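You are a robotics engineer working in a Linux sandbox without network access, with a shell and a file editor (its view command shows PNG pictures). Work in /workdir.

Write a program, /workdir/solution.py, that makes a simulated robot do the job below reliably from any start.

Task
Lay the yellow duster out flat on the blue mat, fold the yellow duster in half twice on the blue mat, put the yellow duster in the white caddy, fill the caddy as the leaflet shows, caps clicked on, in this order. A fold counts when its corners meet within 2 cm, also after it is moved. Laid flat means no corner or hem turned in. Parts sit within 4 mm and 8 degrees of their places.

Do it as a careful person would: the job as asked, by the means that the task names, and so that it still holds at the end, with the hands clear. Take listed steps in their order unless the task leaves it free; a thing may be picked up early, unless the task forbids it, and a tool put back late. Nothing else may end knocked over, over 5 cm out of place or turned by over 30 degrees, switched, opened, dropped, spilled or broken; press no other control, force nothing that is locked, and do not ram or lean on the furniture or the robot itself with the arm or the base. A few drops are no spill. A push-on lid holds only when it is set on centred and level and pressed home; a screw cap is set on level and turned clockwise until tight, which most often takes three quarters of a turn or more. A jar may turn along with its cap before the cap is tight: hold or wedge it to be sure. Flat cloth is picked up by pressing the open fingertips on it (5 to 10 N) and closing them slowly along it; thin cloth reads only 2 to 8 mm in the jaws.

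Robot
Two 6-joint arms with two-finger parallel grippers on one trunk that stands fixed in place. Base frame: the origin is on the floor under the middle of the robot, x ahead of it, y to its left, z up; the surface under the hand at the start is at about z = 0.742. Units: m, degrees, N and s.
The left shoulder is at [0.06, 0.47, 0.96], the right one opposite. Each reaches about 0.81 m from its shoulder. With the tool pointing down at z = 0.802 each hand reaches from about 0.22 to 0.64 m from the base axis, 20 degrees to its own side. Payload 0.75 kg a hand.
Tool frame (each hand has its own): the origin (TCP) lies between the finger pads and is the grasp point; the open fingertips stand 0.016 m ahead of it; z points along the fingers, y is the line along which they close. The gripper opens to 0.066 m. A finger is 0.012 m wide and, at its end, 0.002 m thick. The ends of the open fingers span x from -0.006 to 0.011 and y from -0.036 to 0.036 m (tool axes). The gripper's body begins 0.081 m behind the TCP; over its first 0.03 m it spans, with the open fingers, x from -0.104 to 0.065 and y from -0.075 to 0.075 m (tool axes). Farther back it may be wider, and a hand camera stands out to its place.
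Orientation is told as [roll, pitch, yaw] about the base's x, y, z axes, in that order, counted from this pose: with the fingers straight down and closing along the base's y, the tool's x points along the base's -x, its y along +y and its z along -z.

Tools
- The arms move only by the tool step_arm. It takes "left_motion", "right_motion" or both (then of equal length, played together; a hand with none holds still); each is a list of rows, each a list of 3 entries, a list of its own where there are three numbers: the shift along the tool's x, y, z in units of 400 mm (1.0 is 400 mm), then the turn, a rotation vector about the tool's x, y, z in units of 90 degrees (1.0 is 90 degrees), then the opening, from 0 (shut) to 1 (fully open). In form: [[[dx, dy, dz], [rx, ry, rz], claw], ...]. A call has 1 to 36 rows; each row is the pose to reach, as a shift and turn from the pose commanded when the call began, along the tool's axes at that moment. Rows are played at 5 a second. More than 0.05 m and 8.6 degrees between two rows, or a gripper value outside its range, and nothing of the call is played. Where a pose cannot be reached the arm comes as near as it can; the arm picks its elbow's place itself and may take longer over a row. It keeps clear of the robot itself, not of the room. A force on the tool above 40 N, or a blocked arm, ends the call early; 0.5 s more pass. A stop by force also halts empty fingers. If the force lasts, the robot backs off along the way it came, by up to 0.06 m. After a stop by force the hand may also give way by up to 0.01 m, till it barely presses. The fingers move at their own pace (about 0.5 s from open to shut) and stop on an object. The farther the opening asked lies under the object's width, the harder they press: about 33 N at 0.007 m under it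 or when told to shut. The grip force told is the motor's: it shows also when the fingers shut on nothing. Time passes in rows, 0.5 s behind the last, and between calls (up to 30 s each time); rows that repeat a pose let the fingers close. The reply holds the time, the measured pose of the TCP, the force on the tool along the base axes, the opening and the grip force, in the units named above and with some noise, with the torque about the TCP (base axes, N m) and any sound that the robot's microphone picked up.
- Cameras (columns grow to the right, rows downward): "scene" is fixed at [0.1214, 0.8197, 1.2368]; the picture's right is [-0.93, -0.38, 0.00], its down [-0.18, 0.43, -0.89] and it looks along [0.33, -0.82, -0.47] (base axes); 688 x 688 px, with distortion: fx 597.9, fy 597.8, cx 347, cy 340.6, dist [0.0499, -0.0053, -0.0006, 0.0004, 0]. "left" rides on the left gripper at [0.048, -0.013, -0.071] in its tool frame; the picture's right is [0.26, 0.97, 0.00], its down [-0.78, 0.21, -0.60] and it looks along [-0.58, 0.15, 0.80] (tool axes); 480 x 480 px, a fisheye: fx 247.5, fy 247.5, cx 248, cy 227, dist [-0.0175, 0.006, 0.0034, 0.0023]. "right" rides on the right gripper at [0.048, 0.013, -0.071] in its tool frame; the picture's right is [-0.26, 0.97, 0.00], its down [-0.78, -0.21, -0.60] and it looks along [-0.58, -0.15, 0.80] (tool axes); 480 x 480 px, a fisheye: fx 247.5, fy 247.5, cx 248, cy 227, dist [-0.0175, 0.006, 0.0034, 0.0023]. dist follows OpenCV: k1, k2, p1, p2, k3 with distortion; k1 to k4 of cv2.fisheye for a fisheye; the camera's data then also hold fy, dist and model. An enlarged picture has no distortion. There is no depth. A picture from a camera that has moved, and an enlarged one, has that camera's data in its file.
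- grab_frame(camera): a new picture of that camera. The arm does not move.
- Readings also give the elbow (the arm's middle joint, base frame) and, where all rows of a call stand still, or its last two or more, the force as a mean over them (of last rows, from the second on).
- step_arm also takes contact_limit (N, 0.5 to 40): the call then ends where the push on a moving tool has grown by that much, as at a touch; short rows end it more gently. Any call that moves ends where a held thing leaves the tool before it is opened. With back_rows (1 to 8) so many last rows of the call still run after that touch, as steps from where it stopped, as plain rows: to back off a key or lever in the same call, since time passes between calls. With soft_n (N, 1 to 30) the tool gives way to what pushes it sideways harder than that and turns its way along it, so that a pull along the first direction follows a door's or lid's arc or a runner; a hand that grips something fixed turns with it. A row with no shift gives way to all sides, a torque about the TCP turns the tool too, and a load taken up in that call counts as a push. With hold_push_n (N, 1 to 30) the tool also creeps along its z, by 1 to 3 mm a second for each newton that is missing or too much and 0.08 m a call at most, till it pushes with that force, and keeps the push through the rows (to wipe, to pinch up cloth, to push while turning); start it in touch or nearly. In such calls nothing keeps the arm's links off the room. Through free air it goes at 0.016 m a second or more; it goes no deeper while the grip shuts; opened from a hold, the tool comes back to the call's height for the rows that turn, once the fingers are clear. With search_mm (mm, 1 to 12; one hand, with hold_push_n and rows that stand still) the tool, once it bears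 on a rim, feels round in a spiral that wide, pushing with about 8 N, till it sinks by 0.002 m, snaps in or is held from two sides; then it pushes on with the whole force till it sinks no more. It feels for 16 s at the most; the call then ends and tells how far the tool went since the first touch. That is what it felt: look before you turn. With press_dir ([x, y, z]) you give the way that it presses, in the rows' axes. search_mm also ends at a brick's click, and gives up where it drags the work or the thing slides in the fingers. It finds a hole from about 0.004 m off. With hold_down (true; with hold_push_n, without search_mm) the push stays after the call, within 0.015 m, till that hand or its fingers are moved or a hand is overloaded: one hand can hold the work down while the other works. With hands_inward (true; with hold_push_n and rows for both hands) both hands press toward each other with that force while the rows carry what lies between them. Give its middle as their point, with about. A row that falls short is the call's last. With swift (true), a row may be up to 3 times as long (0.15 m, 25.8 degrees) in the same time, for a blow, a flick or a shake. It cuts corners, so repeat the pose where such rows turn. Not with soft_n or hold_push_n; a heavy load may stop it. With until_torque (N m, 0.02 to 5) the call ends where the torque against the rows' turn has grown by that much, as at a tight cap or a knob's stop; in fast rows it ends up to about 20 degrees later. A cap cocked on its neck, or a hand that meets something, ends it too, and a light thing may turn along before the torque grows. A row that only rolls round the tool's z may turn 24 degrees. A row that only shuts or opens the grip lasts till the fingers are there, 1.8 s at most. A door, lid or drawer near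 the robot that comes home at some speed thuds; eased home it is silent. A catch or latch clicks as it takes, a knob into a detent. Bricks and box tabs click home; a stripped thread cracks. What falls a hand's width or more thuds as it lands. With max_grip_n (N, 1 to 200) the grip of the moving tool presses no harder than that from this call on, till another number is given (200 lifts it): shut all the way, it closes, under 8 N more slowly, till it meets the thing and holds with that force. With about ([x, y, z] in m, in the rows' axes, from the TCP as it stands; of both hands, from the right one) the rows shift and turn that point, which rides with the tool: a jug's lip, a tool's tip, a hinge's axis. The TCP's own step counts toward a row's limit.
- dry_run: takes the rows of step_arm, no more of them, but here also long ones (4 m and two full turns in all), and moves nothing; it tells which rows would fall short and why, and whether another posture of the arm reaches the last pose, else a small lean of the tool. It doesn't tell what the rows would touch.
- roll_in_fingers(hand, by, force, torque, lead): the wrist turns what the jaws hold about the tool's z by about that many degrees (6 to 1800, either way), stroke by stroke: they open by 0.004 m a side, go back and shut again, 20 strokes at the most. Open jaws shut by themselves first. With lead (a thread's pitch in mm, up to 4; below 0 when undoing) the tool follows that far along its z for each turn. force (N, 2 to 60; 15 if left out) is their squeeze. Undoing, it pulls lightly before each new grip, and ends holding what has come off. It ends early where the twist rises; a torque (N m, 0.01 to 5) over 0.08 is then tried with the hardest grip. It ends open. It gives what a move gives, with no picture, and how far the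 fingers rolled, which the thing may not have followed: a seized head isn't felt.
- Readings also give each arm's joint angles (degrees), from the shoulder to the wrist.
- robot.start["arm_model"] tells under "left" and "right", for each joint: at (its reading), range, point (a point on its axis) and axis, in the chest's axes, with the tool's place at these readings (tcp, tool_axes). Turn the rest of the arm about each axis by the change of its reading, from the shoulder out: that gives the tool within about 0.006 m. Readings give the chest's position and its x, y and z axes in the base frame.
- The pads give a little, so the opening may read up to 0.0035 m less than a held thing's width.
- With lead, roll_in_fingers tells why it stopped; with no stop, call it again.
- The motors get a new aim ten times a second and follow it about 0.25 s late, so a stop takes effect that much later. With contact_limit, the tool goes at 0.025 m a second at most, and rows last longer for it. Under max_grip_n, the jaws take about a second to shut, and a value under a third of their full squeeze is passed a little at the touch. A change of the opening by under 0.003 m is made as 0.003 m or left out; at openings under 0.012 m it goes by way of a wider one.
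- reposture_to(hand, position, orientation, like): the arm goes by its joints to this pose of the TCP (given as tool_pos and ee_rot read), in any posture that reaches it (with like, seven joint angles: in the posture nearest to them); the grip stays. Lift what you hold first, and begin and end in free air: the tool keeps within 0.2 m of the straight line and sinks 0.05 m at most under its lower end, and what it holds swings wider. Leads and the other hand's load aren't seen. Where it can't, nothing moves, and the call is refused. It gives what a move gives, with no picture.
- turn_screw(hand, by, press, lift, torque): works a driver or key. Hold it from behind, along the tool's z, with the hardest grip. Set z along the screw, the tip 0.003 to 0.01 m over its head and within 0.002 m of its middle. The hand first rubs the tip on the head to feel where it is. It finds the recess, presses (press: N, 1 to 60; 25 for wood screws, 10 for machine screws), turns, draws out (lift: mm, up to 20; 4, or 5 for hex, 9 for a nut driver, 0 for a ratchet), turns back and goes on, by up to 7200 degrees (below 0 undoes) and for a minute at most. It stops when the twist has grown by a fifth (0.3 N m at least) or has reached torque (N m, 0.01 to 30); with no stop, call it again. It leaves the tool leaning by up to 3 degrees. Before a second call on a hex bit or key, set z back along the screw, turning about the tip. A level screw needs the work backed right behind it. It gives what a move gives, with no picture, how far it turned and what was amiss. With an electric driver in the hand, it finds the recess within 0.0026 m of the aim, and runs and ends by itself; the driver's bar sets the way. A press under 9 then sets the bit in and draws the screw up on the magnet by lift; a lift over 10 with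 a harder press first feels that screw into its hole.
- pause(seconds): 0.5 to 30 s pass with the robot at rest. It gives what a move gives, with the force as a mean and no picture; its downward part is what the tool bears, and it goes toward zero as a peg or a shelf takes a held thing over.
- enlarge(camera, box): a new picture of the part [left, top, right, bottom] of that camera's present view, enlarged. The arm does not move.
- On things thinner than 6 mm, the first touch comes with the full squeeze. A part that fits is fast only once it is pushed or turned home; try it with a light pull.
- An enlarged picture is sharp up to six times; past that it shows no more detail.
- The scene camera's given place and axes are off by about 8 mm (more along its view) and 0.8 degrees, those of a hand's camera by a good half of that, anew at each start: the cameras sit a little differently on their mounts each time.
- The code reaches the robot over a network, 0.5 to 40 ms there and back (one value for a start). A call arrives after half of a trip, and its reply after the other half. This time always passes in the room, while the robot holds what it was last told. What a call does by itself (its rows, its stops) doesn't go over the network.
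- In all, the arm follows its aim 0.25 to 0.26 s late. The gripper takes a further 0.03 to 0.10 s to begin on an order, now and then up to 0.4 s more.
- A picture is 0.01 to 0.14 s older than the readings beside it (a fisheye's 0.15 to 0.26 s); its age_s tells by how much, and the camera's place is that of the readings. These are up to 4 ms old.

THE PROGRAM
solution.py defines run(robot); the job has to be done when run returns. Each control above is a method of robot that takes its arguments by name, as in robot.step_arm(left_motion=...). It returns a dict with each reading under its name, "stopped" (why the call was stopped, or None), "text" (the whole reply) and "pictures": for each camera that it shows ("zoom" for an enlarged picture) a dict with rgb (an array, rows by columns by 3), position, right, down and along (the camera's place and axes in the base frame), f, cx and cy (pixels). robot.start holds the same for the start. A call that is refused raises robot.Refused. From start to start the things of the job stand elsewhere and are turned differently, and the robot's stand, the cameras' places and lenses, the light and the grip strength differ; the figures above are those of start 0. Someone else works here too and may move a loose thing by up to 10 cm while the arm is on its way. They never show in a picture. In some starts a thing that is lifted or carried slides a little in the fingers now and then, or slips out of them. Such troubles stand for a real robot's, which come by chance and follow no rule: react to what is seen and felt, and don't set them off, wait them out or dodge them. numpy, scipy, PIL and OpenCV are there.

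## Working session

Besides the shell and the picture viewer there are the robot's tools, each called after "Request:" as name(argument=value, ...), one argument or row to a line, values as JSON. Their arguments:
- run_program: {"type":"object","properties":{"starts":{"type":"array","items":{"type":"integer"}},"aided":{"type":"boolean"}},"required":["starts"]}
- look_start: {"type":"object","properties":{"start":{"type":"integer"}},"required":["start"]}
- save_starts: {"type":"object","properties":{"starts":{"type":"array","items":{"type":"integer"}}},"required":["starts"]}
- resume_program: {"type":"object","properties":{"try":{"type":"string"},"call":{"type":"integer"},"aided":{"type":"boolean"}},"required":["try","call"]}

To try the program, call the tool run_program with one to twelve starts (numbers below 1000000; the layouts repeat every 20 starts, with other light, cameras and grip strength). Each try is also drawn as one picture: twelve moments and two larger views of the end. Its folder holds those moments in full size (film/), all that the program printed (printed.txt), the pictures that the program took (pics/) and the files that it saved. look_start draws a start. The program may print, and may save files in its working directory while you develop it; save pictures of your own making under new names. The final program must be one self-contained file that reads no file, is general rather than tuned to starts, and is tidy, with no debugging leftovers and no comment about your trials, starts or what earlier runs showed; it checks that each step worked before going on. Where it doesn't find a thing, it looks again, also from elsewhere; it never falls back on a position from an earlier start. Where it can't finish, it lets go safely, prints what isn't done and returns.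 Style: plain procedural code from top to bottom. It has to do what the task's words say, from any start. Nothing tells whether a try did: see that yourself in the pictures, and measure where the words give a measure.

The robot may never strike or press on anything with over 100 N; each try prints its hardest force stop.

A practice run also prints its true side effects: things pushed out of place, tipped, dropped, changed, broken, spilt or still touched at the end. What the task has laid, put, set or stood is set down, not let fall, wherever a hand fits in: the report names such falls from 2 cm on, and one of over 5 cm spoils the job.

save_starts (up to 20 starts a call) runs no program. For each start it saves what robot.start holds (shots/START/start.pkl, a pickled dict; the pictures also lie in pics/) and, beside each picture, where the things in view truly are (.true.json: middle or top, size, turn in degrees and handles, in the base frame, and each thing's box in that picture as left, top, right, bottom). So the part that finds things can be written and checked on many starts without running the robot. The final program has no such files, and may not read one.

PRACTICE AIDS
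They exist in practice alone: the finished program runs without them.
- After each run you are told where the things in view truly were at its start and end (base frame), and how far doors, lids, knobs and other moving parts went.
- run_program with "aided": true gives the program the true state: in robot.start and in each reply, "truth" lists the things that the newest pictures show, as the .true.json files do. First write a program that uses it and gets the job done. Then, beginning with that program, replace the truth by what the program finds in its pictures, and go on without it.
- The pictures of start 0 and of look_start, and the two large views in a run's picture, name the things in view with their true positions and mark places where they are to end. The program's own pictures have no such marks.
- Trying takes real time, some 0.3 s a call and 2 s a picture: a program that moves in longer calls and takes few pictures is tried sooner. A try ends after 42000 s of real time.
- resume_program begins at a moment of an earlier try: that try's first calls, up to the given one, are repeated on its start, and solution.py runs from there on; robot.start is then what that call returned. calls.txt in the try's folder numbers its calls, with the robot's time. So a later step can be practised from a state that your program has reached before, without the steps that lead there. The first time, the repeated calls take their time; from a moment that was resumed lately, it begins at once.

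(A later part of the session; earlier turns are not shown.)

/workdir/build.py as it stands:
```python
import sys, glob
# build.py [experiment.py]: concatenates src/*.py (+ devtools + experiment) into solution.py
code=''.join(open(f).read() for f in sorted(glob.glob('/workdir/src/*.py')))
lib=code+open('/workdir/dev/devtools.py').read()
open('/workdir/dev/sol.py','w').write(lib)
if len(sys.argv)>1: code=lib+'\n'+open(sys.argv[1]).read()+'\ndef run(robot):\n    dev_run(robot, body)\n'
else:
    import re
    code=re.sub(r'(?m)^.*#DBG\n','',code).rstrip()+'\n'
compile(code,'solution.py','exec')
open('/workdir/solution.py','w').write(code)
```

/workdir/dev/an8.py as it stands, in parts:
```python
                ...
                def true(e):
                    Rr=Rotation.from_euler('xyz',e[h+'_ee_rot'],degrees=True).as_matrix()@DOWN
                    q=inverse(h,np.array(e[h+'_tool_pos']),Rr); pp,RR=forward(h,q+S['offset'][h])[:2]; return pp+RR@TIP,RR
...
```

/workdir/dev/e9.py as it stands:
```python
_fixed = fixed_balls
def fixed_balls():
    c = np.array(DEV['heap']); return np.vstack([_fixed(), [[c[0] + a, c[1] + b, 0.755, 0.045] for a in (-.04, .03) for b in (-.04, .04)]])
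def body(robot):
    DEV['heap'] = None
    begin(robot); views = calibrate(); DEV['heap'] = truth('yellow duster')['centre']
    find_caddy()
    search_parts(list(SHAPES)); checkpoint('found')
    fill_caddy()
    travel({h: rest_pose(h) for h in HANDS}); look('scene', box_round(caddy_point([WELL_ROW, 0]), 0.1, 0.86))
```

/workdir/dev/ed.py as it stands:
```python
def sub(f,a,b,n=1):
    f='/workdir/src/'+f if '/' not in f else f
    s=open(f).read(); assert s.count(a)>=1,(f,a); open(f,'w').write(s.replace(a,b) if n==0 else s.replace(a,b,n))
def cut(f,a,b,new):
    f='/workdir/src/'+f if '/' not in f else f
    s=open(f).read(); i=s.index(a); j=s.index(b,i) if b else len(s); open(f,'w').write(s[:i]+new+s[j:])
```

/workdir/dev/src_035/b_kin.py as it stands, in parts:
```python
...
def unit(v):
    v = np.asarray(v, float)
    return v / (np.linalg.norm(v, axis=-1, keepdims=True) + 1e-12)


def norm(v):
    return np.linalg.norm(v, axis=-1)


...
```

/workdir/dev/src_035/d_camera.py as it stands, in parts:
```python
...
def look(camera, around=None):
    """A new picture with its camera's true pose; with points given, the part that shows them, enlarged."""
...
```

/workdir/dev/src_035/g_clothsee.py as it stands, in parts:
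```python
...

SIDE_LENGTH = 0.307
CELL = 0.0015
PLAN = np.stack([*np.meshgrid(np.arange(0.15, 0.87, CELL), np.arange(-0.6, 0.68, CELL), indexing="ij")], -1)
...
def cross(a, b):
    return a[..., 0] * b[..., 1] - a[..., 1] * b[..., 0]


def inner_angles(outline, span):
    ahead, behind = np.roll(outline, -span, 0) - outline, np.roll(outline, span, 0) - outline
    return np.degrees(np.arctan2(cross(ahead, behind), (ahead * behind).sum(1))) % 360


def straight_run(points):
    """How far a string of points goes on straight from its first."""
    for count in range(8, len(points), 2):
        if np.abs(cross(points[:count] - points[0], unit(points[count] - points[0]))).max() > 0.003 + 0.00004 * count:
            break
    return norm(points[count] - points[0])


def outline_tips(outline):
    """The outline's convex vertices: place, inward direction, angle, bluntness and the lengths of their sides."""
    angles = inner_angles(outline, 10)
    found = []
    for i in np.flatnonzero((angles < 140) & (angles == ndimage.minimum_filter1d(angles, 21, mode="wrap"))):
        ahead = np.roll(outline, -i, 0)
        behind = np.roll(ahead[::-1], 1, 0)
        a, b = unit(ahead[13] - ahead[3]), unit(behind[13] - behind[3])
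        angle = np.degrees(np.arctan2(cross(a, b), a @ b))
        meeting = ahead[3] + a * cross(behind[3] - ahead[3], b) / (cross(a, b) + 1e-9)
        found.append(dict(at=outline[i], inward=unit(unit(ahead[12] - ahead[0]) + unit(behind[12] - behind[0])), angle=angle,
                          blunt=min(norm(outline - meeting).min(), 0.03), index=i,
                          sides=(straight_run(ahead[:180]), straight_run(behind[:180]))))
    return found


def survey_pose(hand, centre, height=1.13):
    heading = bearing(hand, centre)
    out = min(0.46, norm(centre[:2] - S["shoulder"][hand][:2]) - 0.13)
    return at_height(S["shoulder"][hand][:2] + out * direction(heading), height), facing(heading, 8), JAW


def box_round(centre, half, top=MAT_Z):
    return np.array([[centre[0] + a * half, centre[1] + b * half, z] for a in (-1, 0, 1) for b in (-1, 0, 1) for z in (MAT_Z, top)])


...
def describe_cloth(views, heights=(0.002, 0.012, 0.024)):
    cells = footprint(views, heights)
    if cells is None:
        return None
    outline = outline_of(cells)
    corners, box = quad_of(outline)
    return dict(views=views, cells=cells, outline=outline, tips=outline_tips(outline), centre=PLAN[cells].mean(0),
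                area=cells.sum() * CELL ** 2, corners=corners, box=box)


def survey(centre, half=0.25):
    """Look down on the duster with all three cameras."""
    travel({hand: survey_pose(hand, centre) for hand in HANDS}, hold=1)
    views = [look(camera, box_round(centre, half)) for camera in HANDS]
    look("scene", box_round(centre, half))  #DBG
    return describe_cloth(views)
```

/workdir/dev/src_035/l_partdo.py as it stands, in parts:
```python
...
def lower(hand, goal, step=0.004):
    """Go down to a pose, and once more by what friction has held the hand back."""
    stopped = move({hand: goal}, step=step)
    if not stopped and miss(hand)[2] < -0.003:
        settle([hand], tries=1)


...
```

View /workdir/v/a.png

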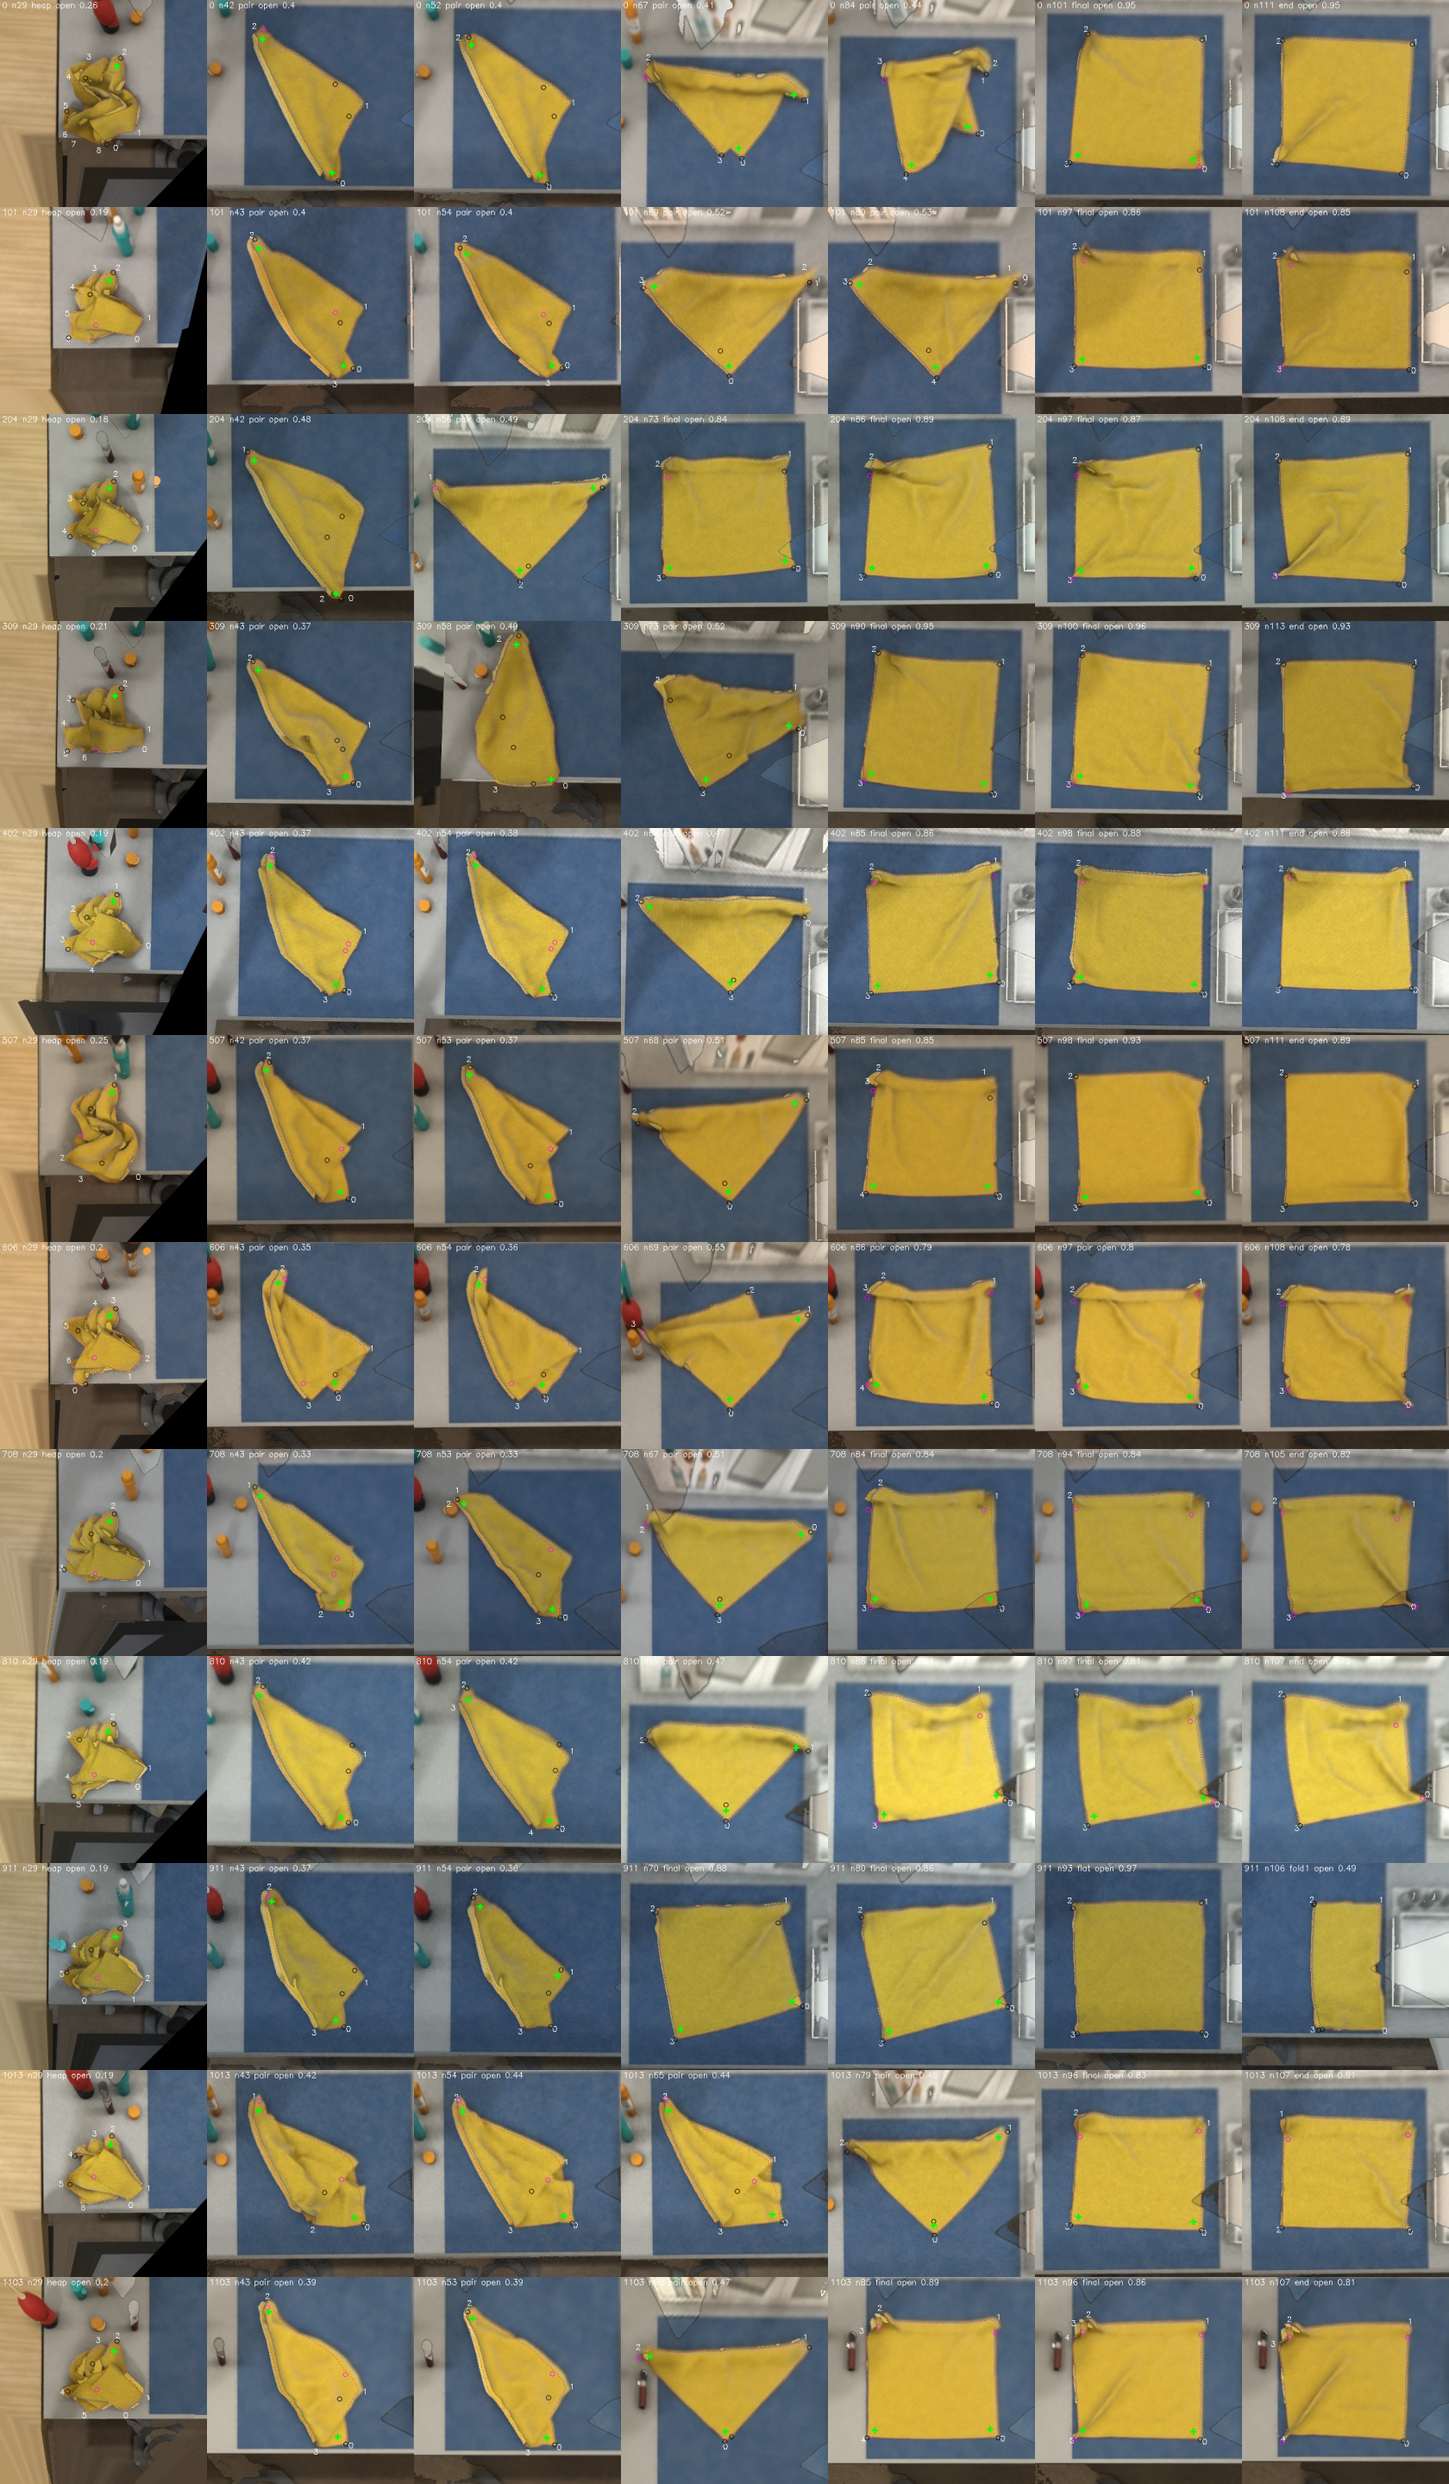

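```bash
cd /workdir && cat dev/e7.py; cat runs/026_start403/dbg.txt; ls runs/026_start403/pics; ls runs/025_start403/pics; python3 - <<E
import pickle
log,st=pickle.load(open('runs/026_start403/log.pkl','rb'))
for l in log[::-1]:
    if l.get('truth'):
        for t in l['truth']:
            if 'duster' in t['name']: print(t)
        break
E
```

```text
def gaps():
    C=true_corners(); return np.round([norm(C[i]-C[j])*1000 for i,j in ((0,1),(1,2),(2,3),(3,0),(0,2),(1,3))]).tolist()
def body(robot):
    restore(robot,'/workdir/runs/010_start403/ck_FOLD1.pkl'); take_readings(robot.start)
    V.update(grip=18,c_in=0.022,c_open=0.034,back=0.033,m_in=0.015,m_open=0.04,slack2=0.003,inset3=0.025,drag=0.24,order=0)
    m=S['mat']; views=[look(c,box_round(work_centre(),0.25)) for c in HANDS]; cloth=describe_cloth(views); snap(cloth,(),'strip'); dbg(cloth['corners'].round(3).tolist())
    ok=second_fold(cloth)
    if not ok: let_go(HANDS)
    cloth=survey(work_centre()); look('scene',box_round(cloth['centre'],0.1)); snap(cloth,(),'F2'); dbg('F2',ok,gaps()); tcloth(); checkpoint('f2'); print(gaps())
    if not ok or max(gaps())>22: return
    if not put_away(cloth,true_corners().mean(0)[:2]): let_go(['right']); return
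    c=S['caddy'][:2]; travel({'right':survey_pose('right',c,1.05)},hold=1)
    snap(describe_cloth([look('right',box_round(c,0.2))]),(),'caddy'); dbg('CADDY',gaps()); tcloth(); print(gaps())
[131 194s] [[0.357, -0.124], [0.666, -0.131], [0.674, 0.026], [0.348, 0.029]]
[131 194s] push -89.7516080793107 -0.766044443118978
[133 197s] edge [0.5109 0.0343] [0.5109 0.0273]
[133 197s]  open 0.5 top 0.763 [[0.659, 0.025, 0.743], [0.343, 0.019, 0.745], [0.351, 0.03, 0.744], [0.669, 0.025, 0.748]]
[136 203s] dragged [-0.0037 -0.001  -0.0031]
[138 205s] edge [0.5109 0.0293]
[138 205s]  open 0.5 top 0.766 [[0.659, 0.024, 0.743], [0.343, 0.019, 0.744], [0.361, 0.032, 0.743], [0.662, 0.025, 0.751]]
[138 205s] poses (27, -90) (30, 90)
[142 214s] pinched 3.4 ('l', 9.2, 0.007, 18.0) ('r', 10.5, 0.0042, 18.3)
[143 215s] lifted ('l', 0.007, 18.3) ('r', 0.0042, 18.3)
[145 216s] both open 0.42 top 0.811 [[0.637, 0.028, 0.743], [0.377, 0.026, 0.744], [0.382, 0.03, 0.744], [0.642, 0.024, 0.748]]
[145 216s] lean 30 1 0.022
[147 220s] hang open 0.1 top 0.925 [[0.612, 0.025, 0.767], [0.608, 0.033, 0.77], [0.583, 0.024, 0.774], [0.629, 0.011, 0.766]]
[147 220s] lean 30 1 0.026
[149 223s] down open 0.24 top 0.773 [[0.508, 0.03, 0.744], [0.506, 0.033, 0.743], [0.5, 0.026, 0.743], [0.514, 0.017, 0.757]]
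[156 228s] F2 True [3.0, 9.0, 20.0, 18.0, 9.0, 21.0]
[156 228s]  open 0.26 top 0.77 [[0.508, 0.031, 0.744], [0.506, 0.033, 0.743], [0.501, 0.026, 0.743], [0.515, 0.018, 0.754]]
[156 228s] CHECKPOINT f2 156
[157 230s] poses (20, 49)
[160 238s] pinched 3.7 ('r', 9.0, 0.0063, 16.6)
[161 240s] lifted ('r', 0.0059, 16.6)
[161 240s] lifted open 0.21 top 0.795 [[0.508, 0.026, 0.768], [0.508, 0.025, 0.761], [0.499, 0.021, 0.766], [0.508, 0.025, 0.767]]
[162 244s] over open 0.12 top 1.027 [[0.448, -0.444, 0.998], [0.447, -0.447, 0.991], [0.439, -0.449, 0.997], [0.448, -0.446, 0.997]]
[168 252s] CADDY [6.0, 13.0, 27.0, 16.0, 16.0, 18.0]
[168 252s]  open 0.24 top 0.778 [[0.592, -0.306, 0.749], [0.587, -0.308, 0.747], [0.578, -0.309, 0.757], [0.603, -0.317, 0.749]]
[168 252s] wall 413
155_zoom.json
155_zoom.png
156_zoom.json
156_zoom.png
157_zoom.json
157_zoom.png
159_zoom.json
159_zoom.png
165_zoom.json
165_zoom.png
173_zoom.json
173_zoom.png
175_zoom.json
175_zoom.png
177_zoom.json
177_zoom.png
182_zoom.json
182_zoom.png
183_zoom.json
183_zoom.png
184_zoom.json
184_zoom.png
185_zoom.json
185_zoom.png
193_zoom.json
193_zoom.png
198_zoom.json
198_zoom.png
155_zoom.json
155_zoom.png
156_zoom.json
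156_zoom.png
157_zoom.json
157_zoom.png
159_zoom.json
159_zoom.png
164_zoom.json
164_zoom.png
179_zoom.json
179_zoom.png
180_zoom.json
180_zoom.png
181_zoom.json
181_zoom.png
182_zoom.json
182_zoom.png
{'name': 'yellow duster', 'centre': [0.524, -0.373, 0.756], 'corners': [[0.609, -0.316, 0.749], [0.469, -0.292, 0.753], [0.436, -0.436, 0.766], [0.591, -0.452, 0.749]], 'top_z': 0.778, 'own_corners': [[0.598, -0.305, 0.749], [0.593, -0.307, 0.747], [0.584, -0.308, 0.757], [0.609, -0.316, 0.749]], 'lies_open': 0.24}
```

```bash
cd /workdir && python3 - <<E
import cv2,numpy as np
fs=['157','159','165','183','184','198']
ims=[cv2.imread('runs/026_start403/pics/%s_zoom.png'%f) for f in fs]
print([i.shape for i in ims])
ims=[cv2.resize(i,(560,560),interpolation=cv2.INTER_AREA) for i in ims]
cv2.imwrite('v/a.png',np.vstack([np.hstack(ims[:3]),np.hstack(ims[3:])]))
E
```

```text
[(480, 480, 3), (480, 480, 3), (480, 480, 3), (480, 480, 3), (688, 688, 3), (480, 480, 3)]
```

View /workdir/v/a.png

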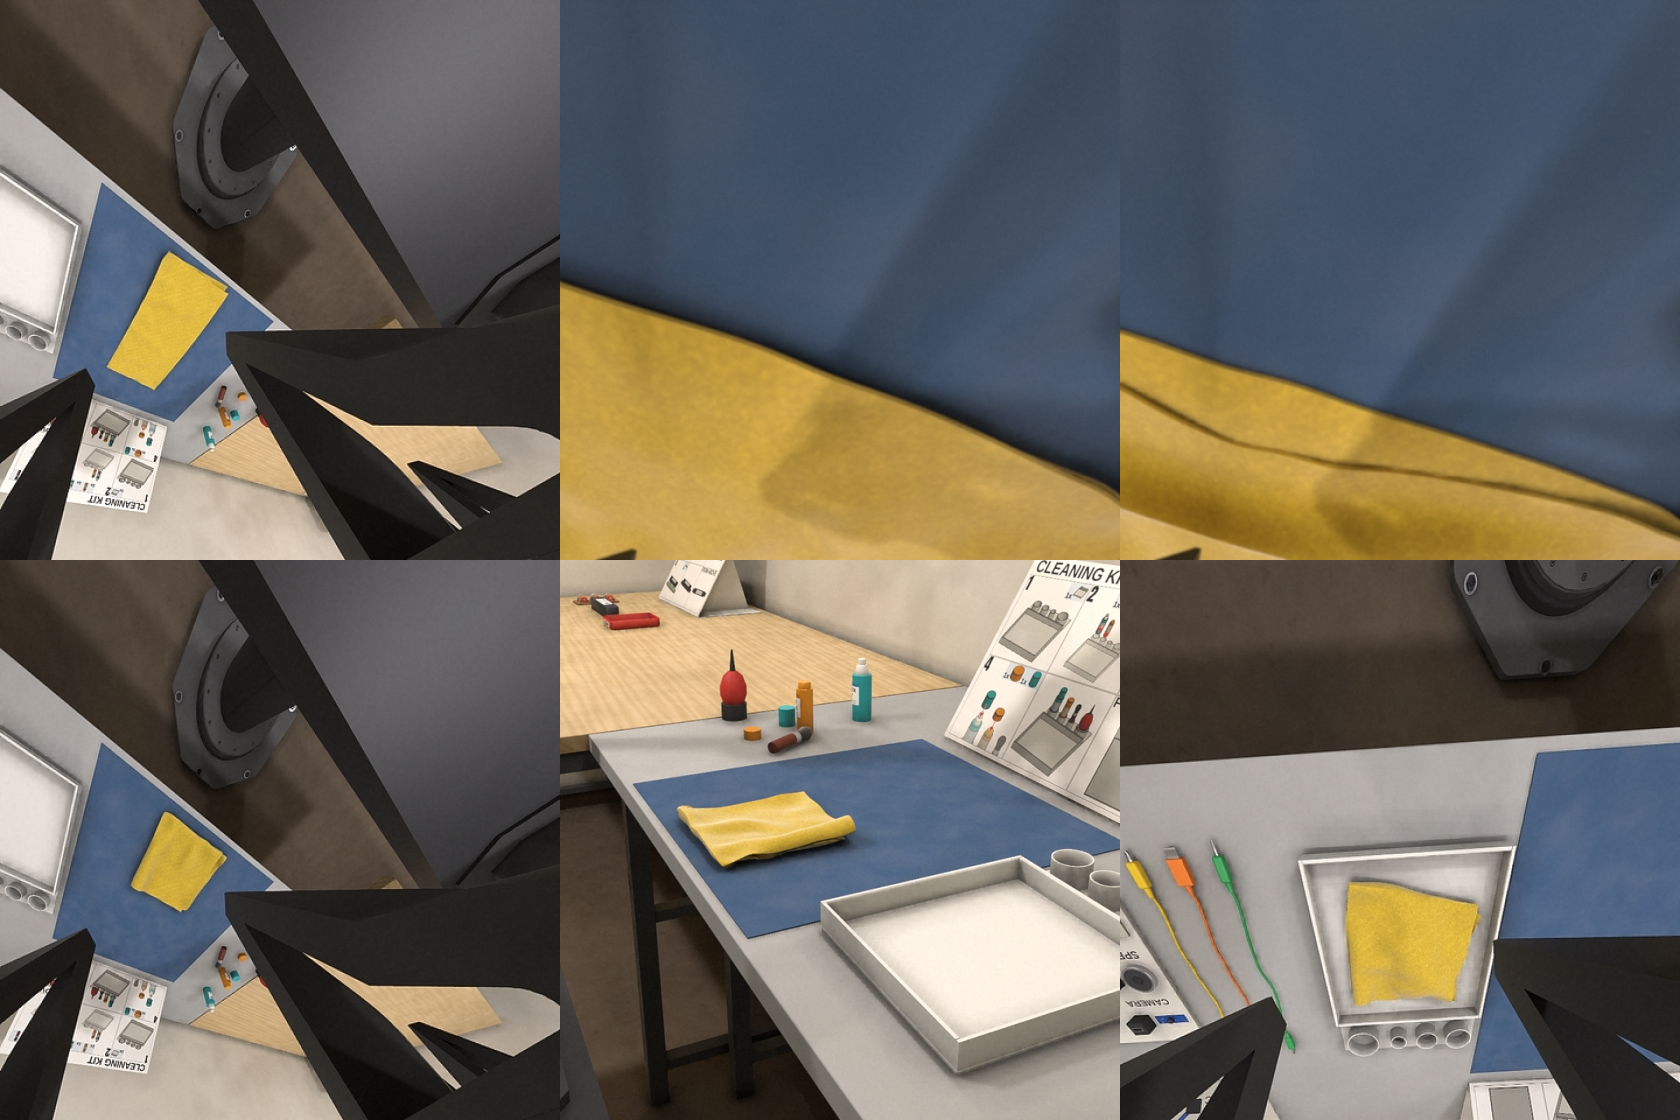

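```bash
cd /workdir && ls shots | tr '\n' ' '; cat > dev/c1.py <<'E'
import json,glob,pickle,numpy as np
np.set_printoptions(precision=3,suppress=True,linewidth=170)
for k in range(20):
    T={}
    for f in glob.glob('shots/%d/**/*.true.json'%k,recursive=True):
        d=json.load(open(f)); d=d if isinstance(d,list) else d.get('things',d)
        for t in d: T.setdefault(t['name'],t)
    m=np.array(T['blue mat']['top'][:2])
    print(k,m,[(n.split()[-1][:3]+('c' if 'cap' in n else ''),*np.round((np.array(T[n]['centre'][:2])-m)*1000).astype(int).tolist()) for n in ['screen mist bottle','swab tube','lens brush','air blower','bottle cap','tube cap'] if n in T and T[n]['centre'][1]-m[1]<0.30])
for f in sorted(glob.glob('runs/0[01][09]_*/cloth_*.pkl')):
    c=pickle.load(open(f,'rb'))
    if c['tag']=='heap':
        o=c['outline']; p=o[(o@[1,-0.35]).argmax()]
        print(f[5:18],'heap',np.sort(np.linalg.norm(c['true'][:,:2]-p,axis=1))[:2]*1000, c['true'][np.linalg.norm(c['true'][:,:2]-p,axis=1).argmin()][2])
    elif c.get('open',0)>0.9:
        q=c['corners'] if 'corners' in c else None
        print(f[5:18],c['tag'],c['open'],round(c['area']/c['open'],4),q is not None and np.linalg.norm(q-np.roll(q,1,0),axis=1)*1000,np.linalg.norm(c['true']-np.roll(c['true'],1,0),axis=1)*1000)
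    if c['tag'].lower().startswith('fold1'): print(f[5:18],c['tag'],c['true'].tolist() and c['true'].round(3).tolist())
E
python3 dev/c1.py
```

```text
0 1 10 11 12 13 14 15 16 17 18 19 2 3 4 5 6 7 8 9 0 [0.466 0.01 ] [('tub', 261, 240), ('capc', 200, 263), ('capc', 57, 282)]
1 [0.566 0.11 ] [('bot', 6, 287), ('capc', 105, 257)]
2 [0.466 0.11 ] [('tub', 109, 262), ('bru', 167, 224), ('capc', 39, 264)]
3 [ 0.566 -0.04 ] [('bru', -11, 251)]
4 [0.516 0.01 ] [('bot', 92, 265), ('tub', -67, 251)]
5 [0.466 0.11 ] [('bot', 250, 267), ('blo', 120, 274), ('capc', -12, 276)]
6 [ 0.516 -0.04 ] [('bot', 185, 298), ('tub', 40, 269), ('blo', 108, 275)]
7 [0.466 0.01 ] [('bot', 18, 267), ('bru', 213, 224), ('blo', 107, 272)]
8 [ 0.466 -0.09 ] [('tub', 3, 290), ('capc', 117, 254)]
9 [0.516 0.01 ] [('bot', 105, 280), ('tub', 200, 278), ('capc', 27, 295)]
10 [0.466 0.01 ] [('blo', 179, 278)]
11 [0.466 0.01 ] [('bot', -3, 280), ('bru', 249, 259), ('blo', 114, 279)]
12 [0.466 0.11 ] [('capc', 267, 219), ('capc', 87, 249)]
13 [0.466 0.01 ] [('bot', 68, 273), ('tub', 128, 263), ('capc', 8, 248)]
14 [ 0.466 -0.09 ] [('bru', 134, 282)]
15 [0.466 0.01 ] [('bot', 81, 257), ('bru', 232, 258)]
16 [0.466 0.01 ] [('bot', 243, 258), ('capc', 88, 256)]
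17 [ 0.516 -0.04 ] [('bot', 92, 273), ('tub', 220, 274)]
18 [0.516 0.06 ] [('tub', 42, 272), ('blo', 3, 118), ('capc', 109, 259)]
19 [0.516 0.01 ] [('bot', 232, 275), ('capc', 160, 244)]
009_start0/cl heap [ 1.643 98.402] 0.741
009_start0/cl final 0.95 0.0999 [310.653 302.671 272.717 305.983] [308.527 277.267 313.83  313.59 ]
009_start0/cl end 0.95 0.0988 [298.808 306.225 304.977 282.428] [315.845 314.072 301.345 303.74 ]
009_start101/ heap [ 0.906 77.38 ] 0.743
009_start1013 heap [  1.175 103.985] 0.744
009_start1103 heap [ 3.237 78.678] 0.741
009_start204/ heap [ 3.845 92.749] 0.741
009_start309/ heap [  3.901 117.27 ] 0.741
009_start309/ final 0.95 0.1007 [304.625 304.663 293.727 304.917] [294.941 310.924 311.36  312.45 ]
009_start309/ final 0.96 0.0997 [298.538 304.248 297.173 308.587] [307.129 311.913 307.73  305.598]
009_start309/ end 0.93 0.0999 [306.431 300.976 288.805 309.411] [316.    312.464 306.785 292.022]
009_start402/ heap [ 6.309 92.404] 0.744
009_start507/ heap [ 4.404 83.249] 0.75
009_start507/ final 0.93 0.0985 [306.381 302.838 283.616 303.874] [314.414 312.059 310.105 288.014]
009_start606/ heap [  6.414 104.292] 0.741
009_start708/ heap [ 1.997 75.694] 0.743
009_start810/ heap [ 2.29  91.147] 0.742
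009_start911/ heap [ 0.944 86.697] 0.741
009_start911/ flat 0.97 0.0988 [307.969 297.509 301.746 307.363] [302.041 304.358 312.439 314.014]
009_start911/ fold1 [[0.256, -0.054, 0.743], [0.254, -0.045, 0.747], [0.561, -0.035, 0.744], [0.558, -0.033, 0.743]]
010_start101/ heap [ 1.552 76.033] 0.743
010_start1019 heap [ 1.76  94.391] 0.741
010_start1115 heap [23.989 75.815] 0.741
010_start212/ heap [ 5.21  79.994] 0.741
010_start300/ heap [ 3.27  98.821] 0.741
010_start300/ final 0.93 0.0982 [302.871 297.86  289.61  294.957] [293.043 304.477 302.225 306.268]
010_start4/cl heap [ 5.521 90.985] 0.741
010_start403/ heap [ 1.286 80.388] 0.741
010_start403/ flat 0.98 0.0999 [303.791 301.897 313.752 305.051] [307.667 306.131 316.103 318.305]
010_start403/ FOLD1True [[0.659, 0.025, 0.743], [0.343, 0.019, 0.745], [0.351, 0.03, 0.744], [0.669, 0.025, 0.748]]
010_start505/ heap [ 3.978 97.167] 0.741
010_start505/ pair 0.92 0.0997 [287.18  291.246 314.928 304.782] [300.767 316.809 305.357 297.183]
010_start606/ heap [  9.648 102.465] 0.741
010_start606/ pair 0.93 0.0994 [287.062 288.191 310.185 294.357] [291.053 315.579 311.509 284.373]
010_start606/ flat 1.0 0.0982 [309.56  300.806 307.006 310.76 ] [306.121 309.029 316.032 316.577]
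010_start606/ FOLD1True [[0.624, 0.023, 0.743], [0.307, 0.013, 0.744], [0.306, 0.028, 0.743], [0.621, 0.019, 0.76]]
010_start707/ heap [ 97.948 101.359] 0.741
010_start814/ heap [ 1.11  96.174] 0.741
010_start814/ final 0.93 0.0979 [298.855 288.162 304.259 292.724] [289.142 313.008 300.075 307.334]
010_start814/ final 0.92 0.0979 [284.321 294.854 302.913 295.15 ] [292.337 316.04  304.358 295.821]
010_start814/ flat 0.94 0.0983 [291.623 294.666 303.991 303.168] [302.306 311.264 296.373 304.875]
010_start814/ FOLD1True [[0.58, 0.016, 0.757], [0.269, 0.022, 0.75], [0.264, 0.024, 0.743], [0.578, 0.005, 0.743]]
010_start917/ heap [ 6.457 84.767] 0.741
010_start917/ final 0.95 0.0982 [308.218 290.334 301.253 294.678] [311.387 299.46  301.184 289.043]
010_start917/ flat 0.94 0.0993 [308.435 290.587 301.066 295.959] [311.188 304.829 302.899 289.007]
010_start917/ FOLD1True [[0.618, 0.026, 0.745], [0.316, 0.019, 0.766], [0.293, 0.006, 0.746], [0.611, 0.024, 0.745]]
```

```bash
cd /workdir && cat > dev/c2.py <<'E'
import sys,glob,pickle; sys.path.insert(0,'dev')
from sol import *
rows=[]
for d in sorted(glob.glob('runs/0[01][09]_*')):
    fs=sorted(glob.glob(d+'/cloth_*.pkl'))
    for i,f in enumerate(fs):
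        c=pickle.load(open(f,'rb'))
        if c['tag'] not in('pair','final','flat','end'): continue
        o=c['outline']; lo=o[:,0].min()
        for t in c['tips']:
            dd=norm(c['true'][:,:2]-t['at'])
            rows.append((c['area'],t['angle'],t['blunt'],t['at'][0]-lo,min(t['sides']),max(t['sides']),dd.min(),np.sort(dd)[1],i))
r=np.array(rows); print(len(r))
def tab(name,col,edges,sel):
    print(name,[ '%s-%s: %d %.2f %.2f'%(a,b,(m:=sel&(r[:,col]>=a)&(r[:,col]<b)).sum(),(r[m,6]<0.012).mean() if m.any() else 0,(r[m,6]<0.025).mean() if m.any() else 0) for a,b in zip(edges,edges[1:])])
for nm,sel in (('small',r[:,0]<0.068),('big',r[:,0]>=0.068)):
    print(nm)
    tab('angle',1,[-180,40,60,75,90,105,120,181],sel)
    tab('blunt',2,[0,.0015,.003,.005,.008,.012,.04],sel)
    tab('low',3,[0,.005,.02,.05,.1,.2,.5],sel)
    tab('minside',4,[0,.025,.04,.07,.12,.5],sel)
E
python3 build.py dev/e9.py && python3 dev/c2.py
```

```text
618
small
angle ['-180-40: 4 0.50 0.75', '40-60: 27 0.89 0.93', '60-75: 42 0.62 1.00', '75-90: 54 0.70 0.91', '90-105: 96 0.62 0.78', '105-120: 63 0.27 0.37', '120-181: 73 0.22 0.38']
blunt ['0-0.0015: 71 0.28 0.44', '0.0015-0.003: 132 0.47 0.61', '0.003-0.005: 92 0.58 0.77', '0.005-0.008: 46 0.72 0.98', '0.008-0.012: 15 0.87 0.93', '0.012-0.04: 3 0.67 1.00']
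low ['0-0.005: 83 0.57 0.66', '0.005-0.02: 34 0.68 0.76', '0.02-0.05: 12 0.92 0.92', '0.05-0.1: 9 0.11 0.11', '0.1-0.2: 57 0.28 0.46', '0.2-0.5: 164 0.52 0.77']
minside ['0-0.025: 116 0.52 0.78', '0.025-0.04: 134 0.47 0.66', '0.04-0.07: 77 0.43 0.49', '0.07-0.12: 14 0.79 0.86', '0.12-0.5: 18 0.89 0.89']
big
angle ['-180-40: 1 0.00 1.00', '40-60: 7 1.00 1.00', '60-75: 17 0.71 0.88', '75-90: 69 0.68 0.86', '90-105: 102 0.85 0.91', '105-120: 37 0.43 0.57', '120-181: 26 0.08 0.27']
blunt ['0-0.0015: 37 0.27 0.51', '0.0015-0.003: 123 0.71 0.80', '0.003-0.005: 79 0.77 0.89', '0.005-0.008: 17 0.65 0.76', '0.008-0.012: 2 1.00 1.00', '0.012-0.04: 1 0.00 1.00']
low ['0-0.005: 45 0.87 0.96', '0.005-0.02: 54 0.89 0.96', '0.02-0.05: 22 0.77 0.95', '0.05-0.1: 6 1.00 1.00', '0.1-0.2: 0 0.00 0.00', '0.2-0.5: 132 0.46 0.61']
minside ['0-0.025: 37 0.38 0.62', '0.025-0.04: 90 0.56 0.68', '0.04-0.07: 41 0.63 0.80', '0.07-0.12: 15 0.87 1.00', '0.12-0.5: 76 0.89 0.93']
```

```bash
cd /workdir && mkdir -p dev/src_035b && cp src/*.py dev/src_035b/ && PYTHONPATH=dev python3 - <<'E'
from ed import *
# ---- seeing
sub('src/g_clothsee.py','SIDE_LENGTH = 0.307','SIDE_LENGTH = 0.313')
cut('src/g_clothsee.py','def straight_run(','def survey_pose(','''def outline_tips(outline):
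    """The outline's convex vertices: place, inward direction, angle and index."""
    angles = inner_angles(outline, 10)
    found = []
    for i in np.flatnonzero((angles < 150) & (angles == ndimage.minimum_filter1d(angles, 21, mode="wrap"))):
        ahead = np.roll(outline, -i, 0)
        behind = np.roll(ahead[::-1], 1, 0)
        a, b = unit(ahead[13] - ahead[3]), unit(behind[13] - behind[3])
        found.append(dict(at=outline[i], inward=unit(unit(ahead[18] - ahead[0]) + unit(behind[18] - behind[0])), index=i,
                          angle=np.degrees(np.arctan2(cross(a, b), a @ b))))
    return found


def bulge(outline, a, b):
    """How far the outline strays from the straight line between two of its points, the shorter way round."""
    i, j = sorted(norm(outline - point).argmin() for point in (a, b))
    between = outline[i:j + 1] if j - i < len(outline) / 2 else np.vstack([outline[j:], outline[:i + 1]])
    return np.abs(cross(between - a, unit(b - a))).max()


''')
sub('src/g_clothsee.py','''    return dict(views=views, cells=cells, outline=outline, tips=outline_tips(outline), centre=PLAN[cells].mean(0),
                area=cells.sum() * CELL ** 2, corners=corners, box=box)''','''    return dict(views=views, outline=outline, tips=outline_tips(outline), centre=PLAN[cells].mean(0),
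                share=cells.sum() * (CELL / SIDE_LENGTH) ** 2, corners=corners, box=box)''')
sub('src/g_clothsee.py','''    look("scene", box_round(centre, half))  #DBG
''','')
sub('src/g_clothsee.py','"""Look down on the duster with all three cameras."""','"""Look down on the duster with both hands\' cameras."""')
E
sed -n 1,8p dev/ed.py; grep -n "def survey" -B2 -A12 src/g_clothsee.py | tail -30
```

```text
def sub(f,a,b,n=1):
    f='/workdir/src/'+f if '/' not in f else f
    s=open(f).read(); assert s.count(a)>=1,(f,a); open(f,'w').write(s.replace(a,b) if n==0 else s.replace(a,b,n))
def cut(f,a,b,new):
    f='/workdir/src/'+f if '/' not in f else f
    s=open(f).read(); i=s.index(a); j=s.index(b,i) if b else len(s); open(f,'w').write(s[:i]+new+s[j:])
78-
79-
80:def survey_pose(hand, centre, height=1.13):
81-    heading = bearing(hand, centre)
82-    out = min(0.46, norm(centre[:2] - S["shoulder"][hand][:2]) - 0.13)
83-    return at_height(S["shoulder"][hand][:2] + out * direction(heading), height), facing(heading, 8), JAW
84-
85-
86-def box_round(centre, half, top=MAT_Z):
87-    return np.array([[centre[0] + a * half, centre[1] + b * half, z] for a in (-1, 0, 1) for b in (-1, 0, 1) for z in (MAT_Z, top)])
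88-
89-
90-def quad_of(outline):
91-    """The four corners of a roughly rectangular outline, anticlockwise, and those of the least rectangle round it."""
92-    box = cv2.boxPoints(cv2.minAreaRect((outline * 1000).astype(np.float32))).astype(float) / 1000
--
115-
116-
117:def survey(centre, half=0.25):
118-    """Look down on the duster with both hands' cameras."""
119-    travel({hand: survey_pose(hand, centre) for hand in HANDS}, hold=1)
120-    views = [look(camera, box_round(centre, half)) for camera in HANDS]
121-    return describe_cloth(views)
```

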